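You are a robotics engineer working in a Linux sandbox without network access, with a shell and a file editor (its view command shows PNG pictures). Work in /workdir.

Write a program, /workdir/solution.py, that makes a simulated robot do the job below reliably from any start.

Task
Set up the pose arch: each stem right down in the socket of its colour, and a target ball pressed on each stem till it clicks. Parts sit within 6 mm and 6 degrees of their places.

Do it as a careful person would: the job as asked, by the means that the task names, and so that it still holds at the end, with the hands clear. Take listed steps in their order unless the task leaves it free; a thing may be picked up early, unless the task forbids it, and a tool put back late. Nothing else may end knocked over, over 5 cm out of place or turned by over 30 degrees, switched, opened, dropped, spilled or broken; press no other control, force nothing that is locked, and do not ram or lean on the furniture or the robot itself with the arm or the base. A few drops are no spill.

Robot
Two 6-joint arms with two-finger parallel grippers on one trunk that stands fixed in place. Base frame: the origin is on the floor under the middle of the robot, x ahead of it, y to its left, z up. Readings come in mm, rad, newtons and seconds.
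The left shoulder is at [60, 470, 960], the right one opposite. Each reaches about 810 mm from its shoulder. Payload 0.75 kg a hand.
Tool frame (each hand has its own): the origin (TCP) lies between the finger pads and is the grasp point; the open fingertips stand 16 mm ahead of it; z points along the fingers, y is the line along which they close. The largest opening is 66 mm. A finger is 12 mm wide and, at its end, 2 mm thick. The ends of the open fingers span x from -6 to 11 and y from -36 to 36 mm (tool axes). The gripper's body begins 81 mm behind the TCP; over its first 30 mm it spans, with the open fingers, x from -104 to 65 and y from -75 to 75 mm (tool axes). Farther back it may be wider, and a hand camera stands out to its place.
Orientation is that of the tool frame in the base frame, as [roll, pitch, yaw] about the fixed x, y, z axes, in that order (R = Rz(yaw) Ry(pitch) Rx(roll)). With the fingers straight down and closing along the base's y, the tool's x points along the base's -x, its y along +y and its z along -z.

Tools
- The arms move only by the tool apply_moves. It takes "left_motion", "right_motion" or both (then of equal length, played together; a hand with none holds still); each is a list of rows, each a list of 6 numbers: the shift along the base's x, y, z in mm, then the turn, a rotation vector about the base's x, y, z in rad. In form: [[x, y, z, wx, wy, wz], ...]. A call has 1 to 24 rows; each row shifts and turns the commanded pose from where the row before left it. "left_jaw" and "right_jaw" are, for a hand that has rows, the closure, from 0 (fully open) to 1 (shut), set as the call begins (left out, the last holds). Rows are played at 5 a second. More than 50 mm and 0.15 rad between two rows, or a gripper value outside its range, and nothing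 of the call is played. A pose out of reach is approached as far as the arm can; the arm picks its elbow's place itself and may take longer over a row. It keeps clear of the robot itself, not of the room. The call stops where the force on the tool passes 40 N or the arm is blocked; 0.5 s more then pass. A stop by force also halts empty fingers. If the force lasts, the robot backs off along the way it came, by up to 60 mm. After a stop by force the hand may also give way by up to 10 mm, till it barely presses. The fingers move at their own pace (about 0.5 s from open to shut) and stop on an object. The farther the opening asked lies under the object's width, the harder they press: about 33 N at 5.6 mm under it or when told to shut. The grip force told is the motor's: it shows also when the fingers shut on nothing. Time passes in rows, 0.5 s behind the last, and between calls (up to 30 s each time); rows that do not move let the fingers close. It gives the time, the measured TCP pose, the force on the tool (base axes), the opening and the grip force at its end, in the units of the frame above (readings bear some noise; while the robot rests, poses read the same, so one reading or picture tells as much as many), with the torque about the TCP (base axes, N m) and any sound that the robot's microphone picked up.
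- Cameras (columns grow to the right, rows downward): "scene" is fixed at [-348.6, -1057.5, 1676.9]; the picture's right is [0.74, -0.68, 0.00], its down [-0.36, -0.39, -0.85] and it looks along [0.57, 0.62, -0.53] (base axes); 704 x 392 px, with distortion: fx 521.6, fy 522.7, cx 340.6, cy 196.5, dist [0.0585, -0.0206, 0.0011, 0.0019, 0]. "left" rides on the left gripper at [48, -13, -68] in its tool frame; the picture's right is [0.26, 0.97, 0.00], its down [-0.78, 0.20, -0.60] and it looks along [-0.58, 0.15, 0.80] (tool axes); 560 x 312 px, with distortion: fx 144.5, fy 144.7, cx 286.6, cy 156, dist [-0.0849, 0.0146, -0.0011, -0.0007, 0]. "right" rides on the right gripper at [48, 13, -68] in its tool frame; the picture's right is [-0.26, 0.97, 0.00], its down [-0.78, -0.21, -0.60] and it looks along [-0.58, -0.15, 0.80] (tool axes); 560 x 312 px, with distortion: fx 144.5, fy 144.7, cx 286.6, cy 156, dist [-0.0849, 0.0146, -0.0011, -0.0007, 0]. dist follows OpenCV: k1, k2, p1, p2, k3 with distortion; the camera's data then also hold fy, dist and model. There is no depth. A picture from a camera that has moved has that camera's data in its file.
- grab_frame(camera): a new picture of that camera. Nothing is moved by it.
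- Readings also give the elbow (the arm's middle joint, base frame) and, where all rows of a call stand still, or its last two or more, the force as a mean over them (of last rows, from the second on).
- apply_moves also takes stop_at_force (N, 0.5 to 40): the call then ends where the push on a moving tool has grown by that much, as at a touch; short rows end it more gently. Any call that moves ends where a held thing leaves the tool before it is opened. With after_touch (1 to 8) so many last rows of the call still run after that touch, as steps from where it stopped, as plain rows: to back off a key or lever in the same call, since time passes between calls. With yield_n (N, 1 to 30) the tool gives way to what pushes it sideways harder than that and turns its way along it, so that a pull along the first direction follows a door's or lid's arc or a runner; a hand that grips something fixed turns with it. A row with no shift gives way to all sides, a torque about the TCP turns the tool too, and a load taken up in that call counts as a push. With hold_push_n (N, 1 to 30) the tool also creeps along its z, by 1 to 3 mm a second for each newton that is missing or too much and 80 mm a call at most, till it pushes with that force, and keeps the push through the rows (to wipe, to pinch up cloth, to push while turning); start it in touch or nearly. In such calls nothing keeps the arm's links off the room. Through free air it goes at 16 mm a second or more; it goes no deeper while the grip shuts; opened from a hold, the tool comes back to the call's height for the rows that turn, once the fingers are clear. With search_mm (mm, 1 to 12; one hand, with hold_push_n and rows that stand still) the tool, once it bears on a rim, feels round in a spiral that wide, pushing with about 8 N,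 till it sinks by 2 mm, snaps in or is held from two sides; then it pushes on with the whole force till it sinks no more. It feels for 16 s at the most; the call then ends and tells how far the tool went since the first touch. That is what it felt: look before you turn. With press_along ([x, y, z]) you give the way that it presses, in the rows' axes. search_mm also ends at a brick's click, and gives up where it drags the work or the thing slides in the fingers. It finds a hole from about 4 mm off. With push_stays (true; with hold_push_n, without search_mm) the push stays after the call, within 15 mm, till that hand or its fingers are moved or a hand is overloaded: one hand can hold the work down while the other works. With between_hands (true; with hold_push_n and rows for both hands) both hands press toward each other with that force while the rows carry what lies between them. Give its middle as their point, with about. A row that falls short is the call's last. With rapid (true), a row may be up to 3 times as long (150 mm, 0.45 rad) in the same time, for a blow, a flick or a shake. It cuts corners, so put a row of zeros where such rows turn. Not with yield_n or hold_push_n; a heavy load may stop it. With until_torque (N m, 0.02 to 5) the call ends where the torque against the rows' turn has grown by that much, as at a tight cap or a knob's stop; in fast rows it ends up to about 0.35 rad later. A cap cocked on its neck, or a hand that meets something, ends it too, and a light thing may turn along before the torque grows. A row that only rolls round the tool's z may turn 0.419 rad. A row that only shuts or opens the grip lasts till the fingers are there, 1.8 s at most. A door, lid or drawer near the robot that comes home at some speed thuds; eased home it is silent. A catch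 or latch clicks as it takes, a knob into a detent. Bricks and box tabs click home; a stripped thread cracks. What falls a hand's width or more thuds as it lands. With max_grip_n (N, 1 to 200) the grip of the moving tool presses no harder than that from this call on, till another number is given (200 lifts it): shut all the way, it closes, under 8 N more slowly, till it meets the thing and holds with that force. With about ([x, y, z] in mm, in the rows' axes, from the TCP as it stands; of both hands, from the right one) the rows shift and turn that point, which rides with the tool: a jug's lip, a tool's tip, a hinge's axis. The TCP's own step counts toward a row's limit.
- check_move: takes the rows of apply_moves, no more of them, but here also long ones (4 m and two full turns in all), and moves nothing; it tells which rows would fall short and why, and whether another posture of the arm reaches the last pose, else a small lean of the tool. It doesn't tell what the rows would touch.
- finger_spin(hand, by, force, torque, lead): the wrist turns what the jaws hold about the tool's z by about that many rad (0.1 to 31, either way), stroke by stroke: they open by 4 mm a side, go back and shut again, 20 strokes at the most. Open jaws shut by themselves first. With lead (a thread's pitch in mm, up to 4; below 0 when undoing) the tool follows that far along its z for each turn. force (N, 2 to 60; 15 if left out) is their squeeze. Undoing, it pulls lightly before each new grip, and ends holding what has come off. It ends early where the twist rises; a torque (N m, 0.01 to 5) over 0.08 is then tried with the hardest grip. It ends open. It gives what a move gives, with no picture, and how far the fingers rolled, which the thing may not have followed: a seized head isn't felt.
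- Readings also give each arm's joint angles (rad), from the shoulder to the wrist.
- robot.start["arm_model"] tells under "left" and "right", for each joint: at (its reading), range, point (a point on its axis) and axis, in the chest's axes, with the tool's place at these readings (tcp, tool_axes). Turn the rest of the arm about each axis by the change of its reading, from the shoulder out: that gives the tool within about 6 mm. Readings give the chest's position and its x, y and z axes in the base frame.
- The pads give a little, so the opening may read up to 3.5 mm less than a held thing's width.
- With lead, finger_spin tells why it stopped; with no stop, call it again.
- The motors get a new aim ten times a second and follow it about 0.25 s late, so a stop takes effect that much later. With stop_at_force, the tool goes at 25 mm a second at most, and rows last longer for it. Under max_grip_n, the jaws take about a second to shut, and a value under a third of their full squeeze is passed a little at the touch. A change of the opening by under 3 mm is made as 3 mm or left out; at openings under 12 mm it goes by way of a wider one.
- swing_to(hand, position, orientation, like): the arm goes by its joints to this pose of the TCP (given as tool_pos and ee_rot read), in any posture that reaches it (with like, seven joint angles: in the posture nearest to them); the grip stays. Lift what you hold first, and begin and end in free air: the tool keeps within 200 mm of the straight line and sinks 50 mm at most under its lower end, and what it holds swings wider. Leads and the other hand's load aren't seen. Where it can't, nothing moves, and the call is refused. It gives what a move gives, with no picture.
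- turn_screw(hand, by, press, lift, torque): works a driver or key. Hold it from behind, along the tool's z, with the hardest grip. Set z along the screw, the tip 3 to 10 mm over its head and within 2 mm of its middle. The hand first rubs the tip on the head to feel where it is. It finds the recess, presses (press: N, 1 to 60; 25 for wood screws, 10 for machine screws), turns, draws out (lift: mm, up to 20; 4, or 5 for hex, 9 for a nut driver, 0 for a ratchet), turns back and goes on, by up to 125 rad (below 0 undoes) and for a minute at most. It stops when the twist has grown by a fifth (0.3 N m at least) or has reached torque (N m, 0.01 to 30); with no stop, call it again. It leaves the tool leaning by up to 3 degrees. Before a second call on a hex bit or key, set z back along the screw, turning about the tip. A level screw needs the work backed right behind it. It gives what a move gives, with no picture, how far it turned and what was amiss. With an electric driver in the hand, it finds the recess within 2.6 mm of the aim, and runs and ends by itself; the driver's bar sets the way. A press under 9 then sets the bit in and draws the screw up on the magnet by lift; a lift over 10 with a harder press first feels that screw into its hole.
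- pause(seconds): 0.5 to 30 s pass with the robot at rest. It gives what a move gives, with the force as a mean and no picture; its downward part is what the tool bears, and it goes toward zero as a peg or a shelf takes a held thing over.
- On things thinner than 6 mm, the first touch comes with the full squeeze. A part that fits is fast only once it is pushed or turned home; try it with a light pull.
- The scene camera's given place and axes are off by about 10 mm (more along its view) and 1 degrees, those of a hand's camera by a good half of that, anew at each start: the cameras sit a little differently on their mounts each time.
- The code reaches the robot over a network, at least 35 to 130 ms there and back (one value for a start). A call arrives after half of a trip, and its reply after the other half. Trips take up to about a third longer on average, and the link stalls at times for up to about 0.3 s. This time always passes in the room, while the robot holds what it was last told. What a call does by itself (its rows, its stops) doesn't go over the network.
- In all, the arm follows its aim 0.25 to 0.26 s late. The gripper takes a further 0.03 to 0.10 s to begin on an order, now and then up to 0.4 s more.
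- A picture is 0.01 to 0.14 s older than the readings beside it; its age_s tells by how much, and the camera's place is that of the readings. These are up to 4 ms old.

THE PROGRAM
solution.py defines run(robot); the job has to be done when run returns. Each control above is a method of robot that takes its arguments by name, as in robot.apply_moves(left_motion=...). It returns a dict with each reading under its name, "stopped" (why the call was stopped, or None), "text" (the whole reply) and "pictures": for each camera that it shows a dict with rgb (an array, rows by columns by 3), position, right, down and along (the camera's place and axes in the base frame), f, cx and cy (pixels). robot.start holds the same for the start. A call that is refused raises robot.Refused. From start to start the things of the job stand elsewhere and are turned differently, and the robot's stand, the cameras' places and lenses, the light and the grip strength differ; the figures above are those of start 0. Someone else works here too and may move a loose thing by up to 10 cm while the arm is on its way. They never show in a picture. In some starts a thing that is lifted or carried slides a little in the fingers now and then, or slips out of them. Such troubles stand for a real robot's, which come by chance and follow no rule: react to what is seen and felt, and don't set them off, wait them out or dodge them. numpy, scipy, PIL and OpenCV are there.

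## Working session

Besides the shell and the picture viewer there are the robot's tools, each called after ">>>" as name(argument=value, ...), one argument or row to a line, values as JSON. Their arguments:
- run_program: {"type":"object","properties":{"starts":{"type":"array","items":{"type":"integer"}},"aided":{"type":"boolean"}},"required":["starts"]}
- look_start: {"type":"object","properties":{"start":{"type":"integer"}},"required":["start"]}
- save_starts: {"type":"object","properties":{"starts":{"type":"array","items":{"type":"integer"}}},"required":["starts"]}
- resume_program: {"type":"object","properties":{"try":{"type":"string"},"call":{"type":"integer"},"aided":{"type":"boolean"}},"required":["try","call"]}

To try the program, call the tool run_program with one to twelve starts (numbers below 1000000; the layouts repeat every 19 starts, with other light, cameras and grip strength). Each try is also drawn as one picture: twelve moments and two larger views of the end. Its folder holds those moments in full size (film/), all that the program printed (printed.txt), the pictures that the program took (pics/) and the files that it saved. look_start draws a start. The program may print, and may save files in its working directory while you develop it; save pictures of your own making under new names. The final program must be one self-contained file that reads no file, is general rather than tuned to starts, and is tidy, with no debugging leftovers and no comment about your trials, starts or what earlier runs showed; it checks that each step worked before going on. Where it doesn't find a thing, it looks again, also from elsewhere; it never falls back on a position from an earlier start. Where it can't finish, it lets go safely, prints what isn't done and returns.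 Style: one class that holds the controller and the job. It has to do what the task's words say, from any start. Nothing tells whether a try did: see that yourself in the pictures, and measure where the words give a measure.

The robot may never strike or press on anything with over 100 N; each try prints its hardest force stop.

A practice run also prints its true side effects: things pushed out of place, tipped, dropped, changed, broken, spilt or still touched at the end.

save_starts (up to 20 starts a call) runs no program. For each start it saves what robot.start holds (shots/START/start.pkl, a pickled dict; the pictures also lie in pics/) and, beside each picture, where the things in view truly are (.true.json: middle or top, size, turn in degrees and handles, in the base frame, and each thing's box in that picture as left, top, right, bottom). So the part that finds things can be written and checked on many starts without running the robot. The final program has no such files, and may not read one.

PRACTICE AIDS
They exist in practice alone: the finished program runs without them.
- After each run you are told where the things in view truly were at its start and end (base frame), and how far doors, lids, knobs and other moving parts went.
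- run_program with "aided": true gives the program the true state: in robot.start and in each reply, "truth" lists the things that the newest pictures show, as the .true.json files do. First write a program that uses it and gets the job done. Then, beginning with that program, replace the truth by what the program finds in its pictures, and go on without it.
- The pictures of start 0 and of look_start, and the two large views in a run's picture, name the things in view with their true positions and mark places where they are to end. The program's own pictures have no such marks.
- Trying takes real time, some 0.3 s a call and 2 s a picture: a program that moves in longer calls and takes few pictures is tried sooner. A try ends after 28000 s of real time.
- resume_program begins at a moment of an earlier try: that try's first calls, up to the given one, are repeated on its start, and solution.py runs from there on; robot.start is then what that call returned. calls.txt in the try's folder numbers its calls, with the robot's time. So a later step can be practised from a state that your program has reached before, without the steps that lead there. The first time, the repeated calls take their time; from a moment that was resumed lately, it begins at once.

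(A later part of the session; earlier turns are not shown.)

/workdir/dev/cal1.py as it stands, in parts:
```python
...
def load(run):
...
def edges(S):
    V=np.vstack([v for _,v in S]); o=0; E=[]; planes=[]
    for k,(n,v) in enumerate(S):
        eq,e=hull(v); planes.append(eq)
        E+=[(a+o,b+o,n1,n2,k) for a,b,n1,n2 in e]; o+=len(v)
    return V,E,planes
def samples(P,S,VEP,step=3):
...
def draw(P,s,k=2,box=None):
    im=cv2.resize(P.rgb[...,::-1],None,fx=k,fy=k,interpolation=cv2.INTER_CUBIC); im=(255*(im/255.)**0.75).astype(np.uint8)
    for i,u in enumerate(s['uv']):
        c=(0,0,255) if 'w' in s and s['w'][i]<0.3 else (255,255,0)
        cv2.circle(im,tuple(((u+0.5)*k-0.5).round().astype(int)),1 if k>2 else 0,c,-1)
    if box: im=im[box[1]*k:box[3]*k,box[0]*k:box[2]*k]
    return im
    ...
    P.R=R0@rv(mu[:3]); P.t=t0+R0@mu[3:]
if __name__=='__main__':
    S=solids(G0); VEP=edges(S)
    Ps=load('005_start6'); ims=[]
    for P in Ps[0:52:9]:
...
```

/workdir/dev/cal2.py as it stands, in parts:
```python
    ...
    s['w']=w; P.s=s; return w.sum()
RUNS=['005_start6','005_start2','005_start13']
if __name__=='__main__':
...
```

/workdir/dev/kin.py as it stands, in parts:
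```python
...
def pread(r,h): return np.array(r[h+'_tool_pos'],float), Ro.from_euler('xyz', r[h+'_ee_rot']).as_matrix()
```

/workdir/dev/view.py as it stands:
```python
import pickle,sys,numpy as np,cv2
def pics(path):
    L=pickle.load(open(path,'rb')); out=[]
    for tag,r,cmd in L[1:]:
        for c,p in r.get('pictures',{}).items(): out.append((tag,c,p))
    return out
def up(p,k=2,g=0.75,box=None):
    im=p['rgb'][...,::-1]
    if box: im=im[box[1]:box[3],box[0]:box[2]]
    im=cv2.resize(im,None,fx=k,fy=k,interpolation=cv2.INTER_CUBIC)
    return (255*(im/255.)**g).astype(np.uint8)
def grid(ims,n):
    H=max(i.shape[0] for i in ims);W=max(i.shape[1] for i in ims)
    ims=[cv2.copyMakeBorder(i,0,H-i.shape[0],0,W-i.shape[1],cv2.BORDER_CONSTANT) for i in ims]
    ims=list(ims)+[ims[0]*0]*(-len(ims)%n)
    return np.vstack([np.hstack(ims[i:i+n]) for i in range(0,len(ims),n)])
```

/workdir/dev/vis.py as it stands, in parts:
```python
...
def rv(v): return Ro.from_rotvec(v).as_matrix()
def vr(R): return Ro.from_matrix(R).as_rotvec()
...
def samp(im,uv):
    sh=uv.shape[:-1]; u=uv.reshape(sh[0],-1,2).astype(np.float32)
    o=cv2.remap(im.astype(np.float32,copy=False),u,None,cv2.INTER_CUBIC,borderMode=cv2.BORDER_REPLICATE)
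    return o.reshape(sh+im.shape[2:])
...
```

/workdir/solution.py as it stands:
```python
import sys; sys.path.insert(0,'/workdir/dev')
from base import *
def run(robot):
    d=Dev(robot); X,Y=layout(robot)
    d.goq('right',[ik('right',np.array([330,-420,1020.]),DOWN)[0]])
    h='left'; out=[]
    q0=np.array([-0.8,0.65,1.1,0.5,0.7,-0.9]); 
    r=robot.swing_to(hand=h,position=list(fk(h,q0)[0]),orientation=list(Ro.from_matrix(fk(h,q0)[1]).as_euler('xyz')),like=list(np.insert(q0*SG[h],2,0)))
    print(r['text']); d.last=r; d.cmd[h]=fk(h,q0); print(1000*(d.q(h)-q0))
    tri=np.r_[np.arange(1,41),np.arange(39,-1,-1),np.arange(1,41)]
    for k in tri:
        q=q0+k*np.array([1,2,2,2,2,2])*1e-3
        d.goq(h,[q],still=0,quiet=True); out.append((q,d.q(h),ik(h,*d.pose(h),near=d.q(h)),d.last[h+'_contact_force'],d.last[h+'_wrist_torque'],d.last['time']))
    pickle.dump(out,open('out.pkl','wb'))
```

```bash
cd /workdir; cat > dev/fing.py <<'E'
from cal1 import *
import cal1
from scipy.ndimage import gaussian_filter1d
from scipy.optimize import least_squares
MOUNT={('005_start13','left'):([-0.6,.8,5.4],[.08,.42,0]),('005_start13','right'):([-0.2,1.7,-1.1],[-.23,-.18,0]),('005_start2','left'):([-5.9,2.2,-2.9],[-.1,-.33,0]),('005_start2','right'):([-5.1,-7.2,8.6],[-.5,-.2,0]),('005_start6','left'):([.8,1,-1.9],[.08,0,0]),('005_start6','right'):([1.85,-3.85,1.4],[.4,-.2,0])}
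F0=dict(zt=16,xa=6,xb=6,t0=2,y0=0,xa1=14,xb1=14,t1=26,y1=0)
def fing(g,w):
    S=[]
    for s in(-1,1):
        V=[(x,s*(w/2+y),g['zt']) for x in(-g['xa'],g['xb']) for y in(g['y0'],g['t0'])]+[(x,s*(w/2+y),-30) for x in(-g['xa1'],g['xb1']) for y in(g['y1'],g['t1'])]
        S.append(('f',np.array(V,float)))
    return S
def getpics():
    out=[]
    for run in('005_start6','005_start2','005_start13'):
        Ps=load(run)
        for h in('left','right'):
            A=[P for P in Ps if P.h==h]; T=[]
            for P in A:
                p,R=pread(P.r,h); T.append((R.T@P.R0,R.T@(P.t0+P.O-p)))
            U,_,W=np.linalg.svd(np.mean([t[0] for t in T],0)); Rc=U@W; tc=np.median([t[1] for t in T],0)
            print(h,tc,np.degrees(vr(Rc)),Rc.round(4).tolist())
            for P in A: P.R=rv(np.radians(MOUNT[run,h][1]))@Rc; P.t=tc+MOUNT[run,h][0]; P.w=P.r[h+'_width']; out.append(P)
    return out
if __name__=='__main__':
    Ps=getpics(); cal1.ALL=1; ims=[]
    for k in (0,26,78):
      for i in (0,2,4):
        A=[P for P in Ps[k:k+26] if abs(P.w-Ps[k+i].w)<3]; P=A[0]; P.rgb=np.mean([a.rgb for a in A],0).astype(np.uint8)
        S=fing(F0,P.w); s=samples(P,S,edges(S),4); P.rgb=(255*(P.rgb/255)**0.7).astype(np.uint8); ims.append(draw(P,s,2,(150,70,430,312)))
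    cv2.imwrite('v/a.png',grid(ims,3))
E
python3 dev/fing.py
```

```text
left [ 47.29 -12.72 -68.49] [-31.09 -24.02  72.45] [[0.2555, -0.776, -0.5767], [0.9668, 0.2057, 0.1515], [0.001, -0.5963, 0.8028]]
right [ 47.71  12.35 -68.2 ] [-25.62 -33.38 100.84] [[-0.2568, -0.7759, -0.5762], [0.9665, -0.2058, -0.1536], [0.0006, -0.5963, 0.8027]]
left [ 47.46 -12.59 -68.23] [-31.15 -24.07  72.44] [[0.2555, -0.7752, -0.5777], [0.9668, 0.2056, 0.1518], [0.0011, -0.5973, 0.802]]
right [ 47.71  12.9  -68.06] [-25.61 -33.39 100.79] [[-0.2561, -0.7761, -0.5763], [0.9666, -0.205, -0.1535], [0.001, -0.5964, 0.8027]]
left [ 47.21 -12.54 -68.57] [-31.09 -23.95  72.47] [[0.2554, -0.7765, -0.5761], [0.9668, 0.2052, 0.1521], [0.0001, -0.5958, 0.8031]]
right [ 47.64  13.04 -68.28] [-25.66 -33.35 100.86] [[-0.257, -0.7758, -0.5763], [0.9664, -0.2064, -0.153], [-0.0002, -0.5962, 0.8028]]
```

View /workdir/v/a.png

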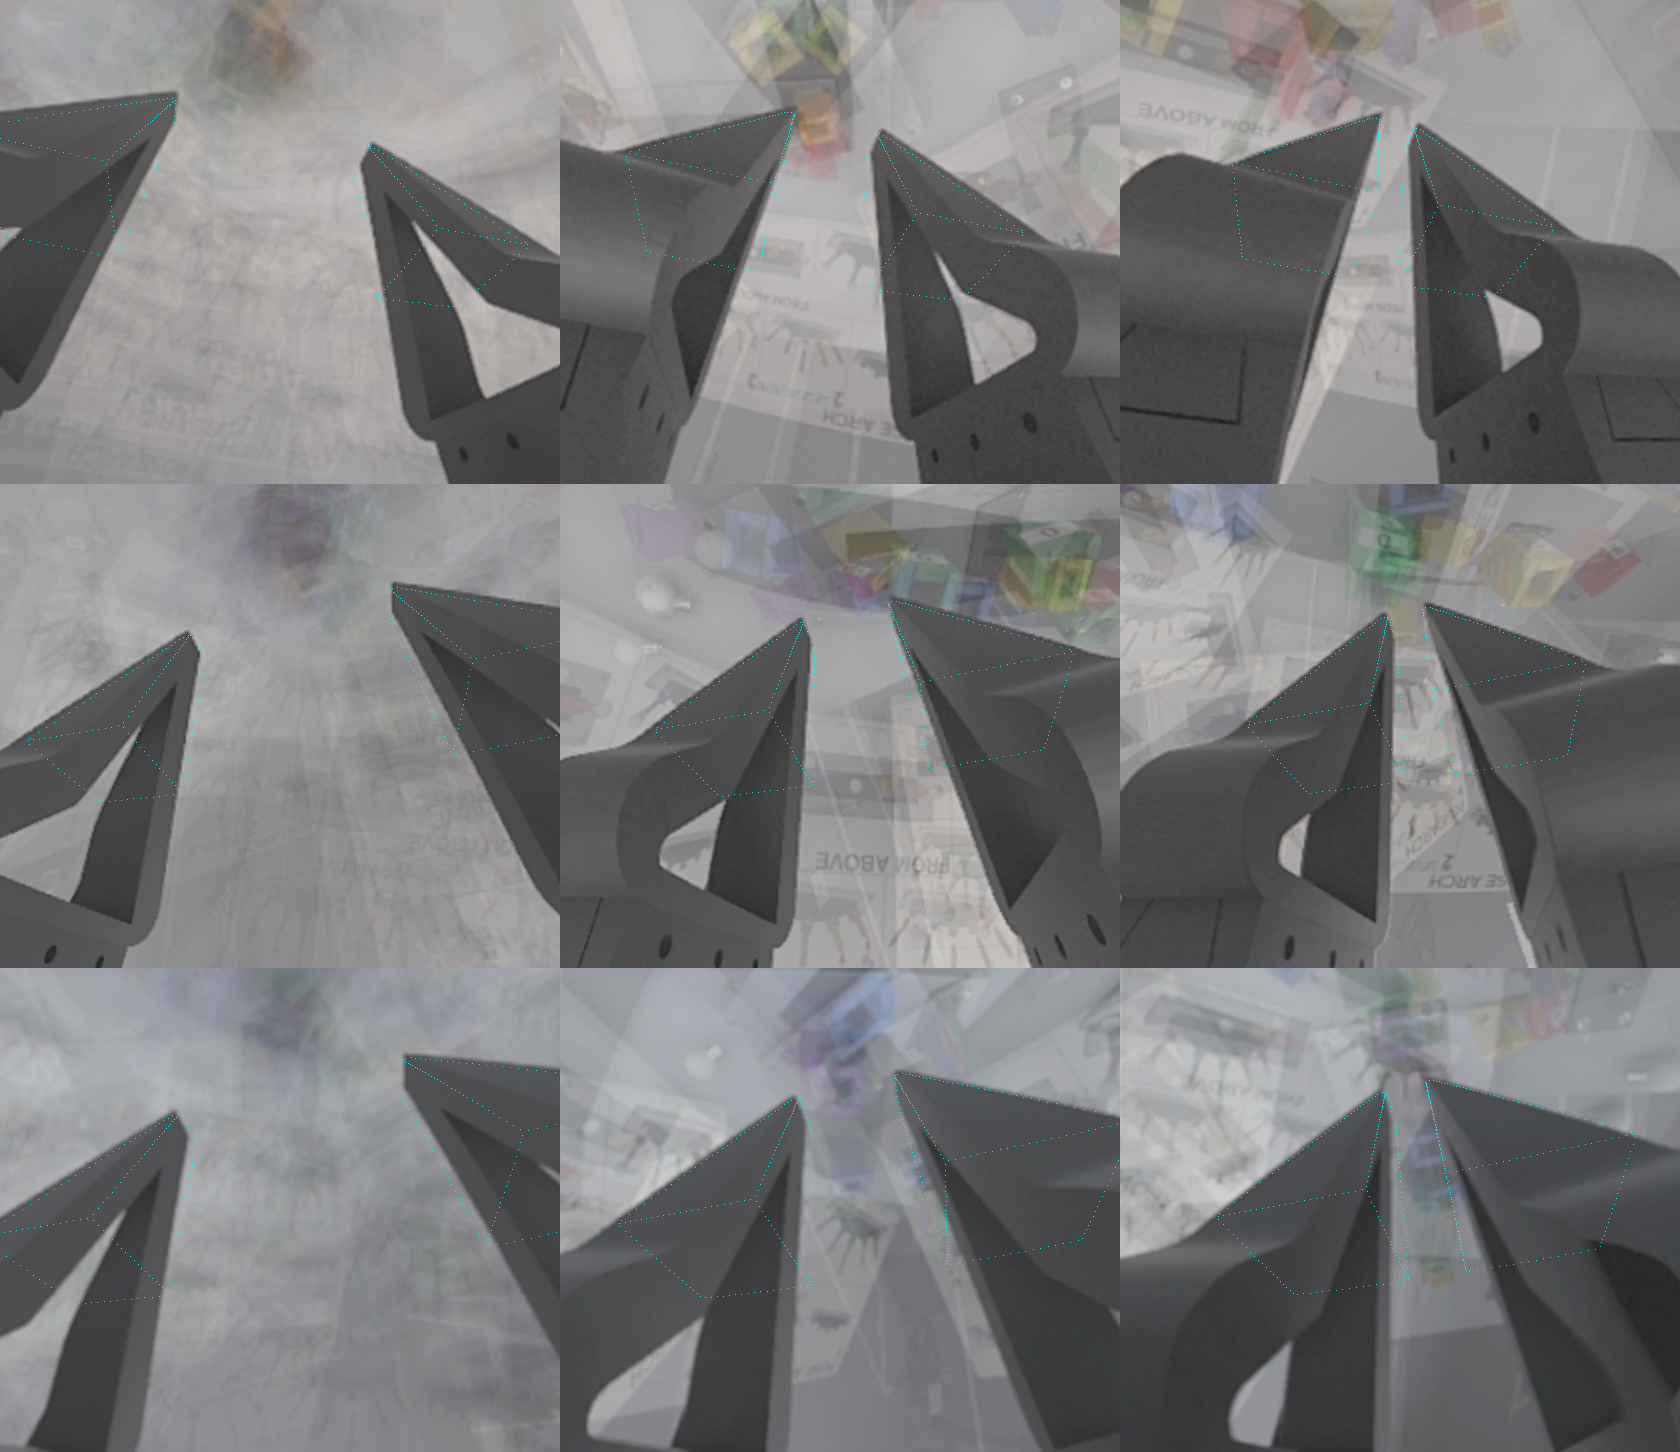

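```bash
cd /workdir; cat > dev/fing2.py <<'E'
from fing import *
Ps=getpics(); cal1.ALL=1
G=[]
for k in range(6):
    for i in (0,2,4,6):
        A=[P for P in Ps[26*k:26*k+26] if abs(P.w-Ps[26*k+i].w)<3]; P=A[0]; P.w=np.mean([a.w for a in A]); P.v=np.max([a.im.mean(2) for a in A],0)*.5+np.mean([a.im.mean(2) for a in A],0)*.5; P.kk=k; P.t00=P.t.copy(); G.append(P)
g=dict(F0,xa1=8,xb1=16); keys=list(g); D=np.zeros((6,6))
for it,R in enumerate([6,5,4,3,2,2,2]):
    M=[]
    for P in G:
        if P.w<5: continue
        S=fing(g,P.w); V,E,pl=edges(S); s=samples(P,S,(V,E,pl),3)
        ts=np.arange(-R-2,R+2.1,.5); uv=s['uv'][:,None]+ts[None,:,None]*s['n'][:,None]
        pr=samp(P.v,uv); gr=gaussian_filter1d(np.maximum(pr,0)**1.6,1.2,axis=1,order=1); j=gr[:,3:-3].argmax(1)+3; I=np.arange(len(j))
        a,b,c=gr[I,j-1],gr[I,j],gr[I,j+1]; off=ts[j]+0.25*(a-c)/np.minimum(a-2*b+c,-1e-6)
        ok=s['sil']&(s['X'][:,2]>-24)&(pr[:,-1]-pr[:,0]>25)&(np.abs(off)<R)
        s['m']=s['uv']+off[:,None]*s['n']; M.append((P,{k:v[ok] for k,v in s.items()}))
    def f(x):
        gg=dict(zip(keys,x)); d=x[len(keys):].reshape(6,6); o=[]
        for P,s in M:
            V=np.vstack([v for _,v in fing(gg,P.w)]); X=V[s['A']]+(V[s['B']]-V[s['A']])*s['F'][:,None]
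            o.append(((P.pc((X-P.t-d[P.kk,:3])@(rv(d[P.kk,3:])@P.R))-s['m'])*s['n']).sum(1))
        return np.r_[np.concatenate(o),((D+d)*[1,1,1,500,500,500]).ravel()*0.7,(x[:len(keys)]-list(F0.values()))*0.05]
    r=least_squares(f,np.r_[list(g.values()),np.zeros(36)],loss='soft_l1',f_scale=0.5,max_nfev=8,x_scale='jac')
    g=dict(zip(keys,r.x)); d=r.x[len(keys):].reshape(6,6); D+=d
    for P in G: P.t=P.t+d[P.kk,:3]; P.R=rv(d[P.kk,3:])@P.R
print({k:round(float(v),2) for k,v in g.items()},np.median(np.abs(r.fun))); print(D*[1,1,1,57,57,57])
ims=[]
for P in G[0:3]+G[12:15]:
    S=fing(g,P.w); s=samples(P,S,edges(S),3); P.rgb=np.repeat(P.v[...,None],3,2).clip(0,255).astype(np.uint8); ims.append(draw(P,s,3,(200,90,380,230)))
cv2.imwrite('v/a.png',grid(ims,3))
E
python3 dev/fing2.py | tail -7
```

```text
{'zt': 15.25, 'xa': 1.69, 'xb': 8.24, 't0': 1.9, 'y0': -0.02, 'xa1': 17.61, 'xb1': 17.36, 't1': 21.47, 'y1': 4.39} 0.1064950085207153
[[-0.26 -1.14 -0.44 -0.04  0.02 -0.69]
 [ 0.14 -0.41 -0.19 -0.03  0.04 -0.01]
 [-1.23  0.17  0.73 -0.07  0.06  0.01]
 [ 0.73  0.2   0.89  0.01 -0.26 -0.01]
 [ 1.81 -0.49 -0.61 -0.31 -0.37 -0.06]
 [-0.66 -0.54 -0.04 -0.13  0.08  0.24]]
```

View /workdir/v/a.png

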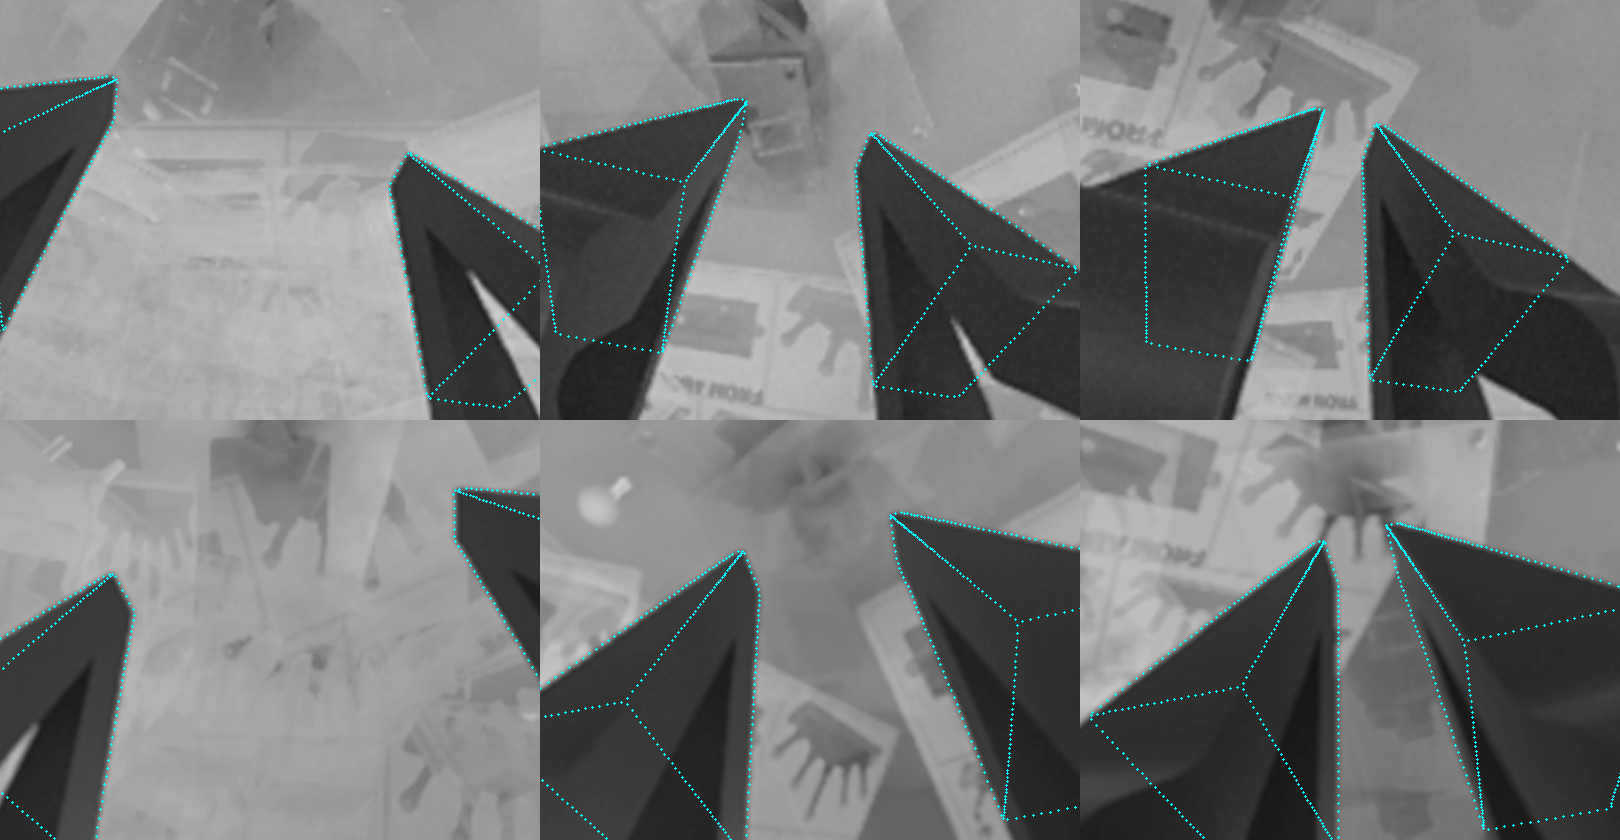

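```bash
cd /workdir; ls; ls dev runs; cat mk.sh; cat dev/kin.py dev/base.py dev/vis.py
```

```text
dev
mk.sh
pics
runs
shots
solution.py
start0
v
dev:
__pycache__
base.py
cal1.py
cal2.py
cal3.py
e1.py
fing.py
fing2.py
kerr.py
kin.py
plot.py
view.py
vis.py

runs:
002_start3
003_start3
004_start5
005_start13
005_start2
005_start6
006_start6
007_start2
#!/bin/bash
cat "$@" > /workdir/solution.py
import numpy as np
from scipy.spatial.transform import Rotation as Ro
UPPER, BEND, FORE, HAND = 305.94, 0.1974, 300.0, 199.8
LO=np.array([-3.054,-1.815,0.035,-3.054,-1.833,-3.054]); HI=np.array([3.054,1.222,3.107,3.054,2.199,3.054])
SH={'left':np.array([60,470,960.]),'right':np.array([60,-470,960.])}
SG={'left':np.array([-1,1,1,-1,1,-1.]),'right':np.ones(6)}
def Rz(a): c,s=np.cos(a),np.sin(a); return np.array([[c,-s,0],[s,c,0],[0,0,1.]])
def Ry(a): c,s=np.cos(a),np.sin(a); return np.array([[c,0,s],[0,1,0],[-s,0,c]])
def chain(h,q):
    A=Rz(q[0]); S=SH[h]; E=S+A@Ry(q[1]+BEND)[:,2]*UPPER
    B=A@Ry(q[1]+q[2]); W=E+B[:,2]*FORE; C=B@Rz(q[3]); R=C@Ry(q[4])@Rz(q[5]); p=W+R[:,2]*HAND
    ax=np.array([[0,0,1],A[:,1],A[:,1],B[:,2],C[:,1],R[:,2]]); pt=np.array([S,S,E,W,W,W])
    return p,R,ax,pt
def fk(h,q): return chain(h,q)[:2]
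def jac(h,q):
    p,R,ax,pt=chain(h,q); return np.vstack([np.cross(ax,p-pt).T,ax.T])
def ik(h,p,R,near=None):
    W=p-R[:,2]*HAND-SH[h]; d=np.linalg.norm(W)
    if d>=UPPER+FORE: return []
    q0=np.arctan2(W[1],W[0]); a=np.arctan2(np.hypot(W[0],W[1]),W[2])
    g=np.arccos((UPPER**2+d*d-FORE**2)/(2*UPPER*d)); e=np.arccos((d*d-UPPER**2-FORE**2)/(2*UPPER*FORE))
    q1=a-g-BEND; q2=e+BEND
    M=(Rz(q0)@Ry(q1+q2)).T@R
    out=[]
    for s in (1,-1):
        q4=s*np.arccos(np.clip(M[2,2],-1,1)); q3=np.arctan2(s*M[1,2],s*M[0,2]); q5=np.arctan2(s*M[2,1],-s*M[2,0])
        out.append(np.array([q0,q1,q2,q3,q4,q5]))
    if near is not None: return min(out,key=lambda q:np.abs(q-near).sum())
    return out
def jread(r,h): return np.array(r[h+'_joint angles'])[[0,1,3,4,5,6]]*SG[h]
def pread(r,h): return np.array(r[h+'_tool_pos'],float), Ro.from_euler('xyz', r[h+'_ee_rot']).as_matrix()
import sys; sys.path.insert(0,'/workdir/dev')
import pickle, time, os
import numpy as np, cv2
from kin import *
np.set_printoptions(precision=2, suppress=True, linewidth=200)
DOWN = np.diag([-1., 1., -1.])
def rv(v): return Ro.from_rotvec(v).as_matrix()
def vr(R): return Ro.from_matrix(R).as_rotvec()
def rx(a): return rv([np.radians(a),0,0])
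def ry(a): return rv([0,np.radians(a),0])
def rz(a): return rv([0,0,np.radians(a)])
def hand_pts(w=66):
    P=[]
    for z in np.linspace(16,-81,11):
        f=(16-z)/97
        for x in (-6-14*f,0,8+14*f):
            for y in (w/2,w/2+3+35*f):
                P+= [(x,y,z),(x,-y,z)]
    for z in (-81,-111):
        for x in np.linspace(-35,35,5):
            for y in np.linspace(-75,75,9): P.append((x,y,z))
    for z in (-81,-110,-140):
        for x in np.linspace(-104,65,10):
            for y in (-28,0,28): P.append((x,y,z))
    P+=[(48,0,-62),(60,15,-65),(60,-15,-65)]
    return np.array(P,float)
def boxd(P,lo,hi):
    d=np.maximum(np.array(lo)-P,P-np.array(hi)); return np.linalg.norm(np.maximum(d,0),axis=1)+np.minimum(d.max(1),0)
def clear(h,q,X,Y,w=66):
    p,R,ax,pt=chain(h,q)
    P=hand_pts(w)@R.T+p; r=np.zeros(len(P))
    A=np.vstack([np.linspace(pt[2],pt[3],8),np.linspace(pt[3],p-R[:,2]*120,4)])
    P=np.vstack([P,A]); r=np.r_[r,np.full(len(A),45)]
    Q=P-[X,Y,0]
    d=[P[:,2]-772, boxd(P,[-500,-900,0],[190,900,835]), boxd(Q,[-8,172,0],[8,188,870]), boxd(Q,[-8,172,0],[8,368,850]),
       np.maximum(np.hypot(Q[:,1],Q[:,2]-570)-260,np.abs(Q[:,0]-140)-30), np.maximum((240+(Q[:,2]-740)*0.5-Q[:,0])*0.9,Q[:,2]-1010)]
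    return (np.min(d,0)-r).min()
class Dev:
    def __init__(s, robot):
        s.r = robot; s.last = robot.start; s.log=[]
        s.cmd = {h: s.pose(h) for h in ('left','right')}
        s.log.append(('start',robot.start,None))
    def pose(s,h): return pread(s.last,h)
    def q(s,h): return jread(s.last,h)
    def qc(s,h): return ik(h,*s.cmd[h],near=s.q(h))
    def play(s,h,poses,tag='',jaw=None,quiet=False,**kw):
        if jaw is not None: kw[h+'_jaw']=jaw
        while poses:
            rows=[]
            for p,R in poses[:24]:
                p0,R0=s.cmd[h]; rows.append(list(map(float,np.r_[p-p0,vr(R@R0.T)]))); s.cmd[h]=(p,R)
            poses=poses[24:]
            s.last=s.r.apply_moves(**{h+'_motion':rows},**kw)
            if s.last['stopped']: s.cmd[h]=s.pose(h); break
        s.log.append((tag,s.last,dict(s.cmd)))
        q,Q=s.pose(h); p,R=s.cmd[h]
        if not quiet or s.last['stopped'] or 'reach' in s.last['text']: print(tag,h,'t',s.last['time'],'err',q-p,np.degrees(vr(Q@R.T)),'F',s.last[h+'_contact_force'],'w',s.last[h+'_width'],s.last['stopped'],'REACH' if 'reach' in s.last['text'] else '')
        return s.last
    def go(s,h,p,R,step=40,turn=0.12,still=0,**kw):
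        p0,R0=s.cmd[h]; d=np.array(p)-p0; w=vr(R@R0.T)
        n=max(1,int(np.ceil(max(np.linalg.norm(d)/step,np.linalg.norm(w)/turn))))
        return s.play(h,[(p0+d*f,rv(w*f)@R0) for f in list(np.linspace(0,1,n+1)[1:])+[1]*still],**kw)
    def goq(s,h,qs,still=0,**kw):
        q0=s.qc(h); poses=[]
        for q in qs:
            n=1
            while True:
                L=[fk(h,q0+(q-q0)*f) for f in np.linspace(0,1,n+1)]
                if all(np.linalg.norm(a[0]-b[0])<45 and np.linalg.norm(vr(a[1]@b[1].T))<0.14 for a,b in zip(L,L[1:])) and np.abs(q-q0).max()/n<0.2: break
                n+=1
            poses+=L[1:]; q0=q
        return s.play(h,poses+poses[-1:]*still,**kw)
    def snap(s,c,tag=''):
        g=s.r.grab_frame(camera=c); s.log.append((tag,{**s.last,**g},dict(s.cmd))); return g['pictures'][c]
    def save(s,name='log.pkl'):
        pickle.dump(s.log,open(name,'wb'))
def layout(robot):
    for t in robot.start['truth']:
        for n,o in (('green',180),('red',225),('blue',270),('purple',315),('yellow',360)):
            if t['name']==n+' stem': return t['centre'][0],t['centre'][1]-o
import numpy as np, cv2
from scipy.spatial import ConvexHull
from scipy.spatial.transform import Rotation as Ro
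from scipy.ndimage import map_coordinates
def rv(v): return Ro.from_rotvec(v).as_matrix()
def vr(R): return Ro.from_matrix(R).as_rotvec()
def rx(a): return rv([np.radians(a),0,0])
def ry(a): return rv([0,np.radians(a),0])
def rz(a): return rv([0,0,np.radians(a)])
HUES={'red':0,'yellow':47,'green':137,'blue':216,'purple':280}
class Pic:
    def __init__(s,p):
        s.rgb=p['rgb']; s.f=np.array([p['f'],p['fy']]); s.c=np.array([p['cx'],p['cy']]); s.k=np.array(p['dist'])
        U,_,V=np.linalg.svd(np.array([p['right'],p['down'],p['along']]).T); s.R=U@V; s.t=np.array(p['position'],float)
        s.R0,s.t0=s.R.copy(),s.t.copy()
        im=s.rgb.astype(np.float32); sm=cv2.GaussianBlur(im,(0,0),1.0)
        v=sm.mean(2); m=(v>np.percentile(v,50))&(v<245)
        g=np.median(sm[m]/v[m,None],axis=0); s.im=im/g
        hsv=cv2.cvtColor(cv2.GaussianBlur(s.im,(0,0),0.7)/255,cv2.COLOR_RGB2HSV)
        s.hue=hsv[...,0]; s.chroma=hsv[...,1]*hsv[...,2]*255; s.sat=s.chroma/(hsv[...,2]*255+12)
        s.H,s.W=v.shape
    def cls(s,c):
        d=np.abs((s.hue-HUES[c]+180)%360-180)
        return np.clip((s.sat-0.17)/0.15,0,1)*np.clip((30-d)/10,0,1)
    def pc(s,C):
        z=np.maximum(C[...,2],1e-3); x=C[...,0]/z; y=C[...,1]/z; r=x*x+y*y; k=s.k
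        g=1+r*(k[0]+r*k[1])
        return np.stack([x*g+2*k[2]*x*y+k[3]*(r+2*x*x),y*g+k[2]*(r+2*y*y)+2*k[3]*x*y],-1)*s.f+s.c
    def proj(s,P): return s.pc((P-s.t)@s.R)
    def inside(s,uv,m=0): return (uv[...,0]>m)&(uv[...,0]<s.W-1-m)&(uv[...,1]>m)&(uv[...,1]<s.H-1-m)
    def rays(s,uv):
        K=np.array([[s.f[0],0,s.c[0]],[0,s.f[1],s.c[1]],[0,0,1]])
        n=cv2.undistortPointsIter(np.asarray(uv,float).reshape(-1,1,2),K,s.k,None,None,(3,50,1e-6))[:,0]
        d=np.c_[n,np.ones(len(n))]; return d/np.linalg.norm(d,axis=1,keepdims=True)
def samp(im,uv):
    sh=uv.shape[:-1]; u=uv.reshape(sh[0],-1,2).astype(np.float32)
    o=cv2.remap(im.astype(np.float32,copy=False),u,None,cv2.INTER_CUBIC,borderMode=cv2.BORDER_REPLICATE)
    return o.reshape(sh+im.shape[2:])
CUBE=np.array([[x,y,z] for x in(-1,1) for y in(-1,1) for z in(-1,1)],float)
def box(c,size,R=np.eye(3)): return np.array(c,float)+(CUBE*np.array(size)/2)@R.T
def hull(V):
    h=ConvexHull(V); eq=h.equations; E=[]
    for i,(sx,nb) in enumerate(zip(h.simplices,h.neighbors)):
        for k in range(3):
            j=nb[k]
            if j>i and eq[i,:3]@eq[j,:3]<0.99999:
                a,b=[v for m,v in enumerate(sx) if m!=k]; E.append((a,b,eq[i,:3],eq[j,:3]))
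    return np.unique(eq.round(5),axis=0),E
def hidden(P,o,planes,eps=0.3):
    d=o-P; out=np.zeros(len(P),bool)
    for eq in planes:
        a=P@eq[:,:3].T+eq[:,3]+eps; b=d@eq[:,:3].T
        with np.errstate(divide='ignore',invalid='ignore'): t=-a/b
        lo=np.where(b<0,t,-np.inf).max(1); hi=np.where(b>0,t,np.inf).min(1)
        out|=np.maximum(lo,0)<np.minimum(hi,1)
    return out
```

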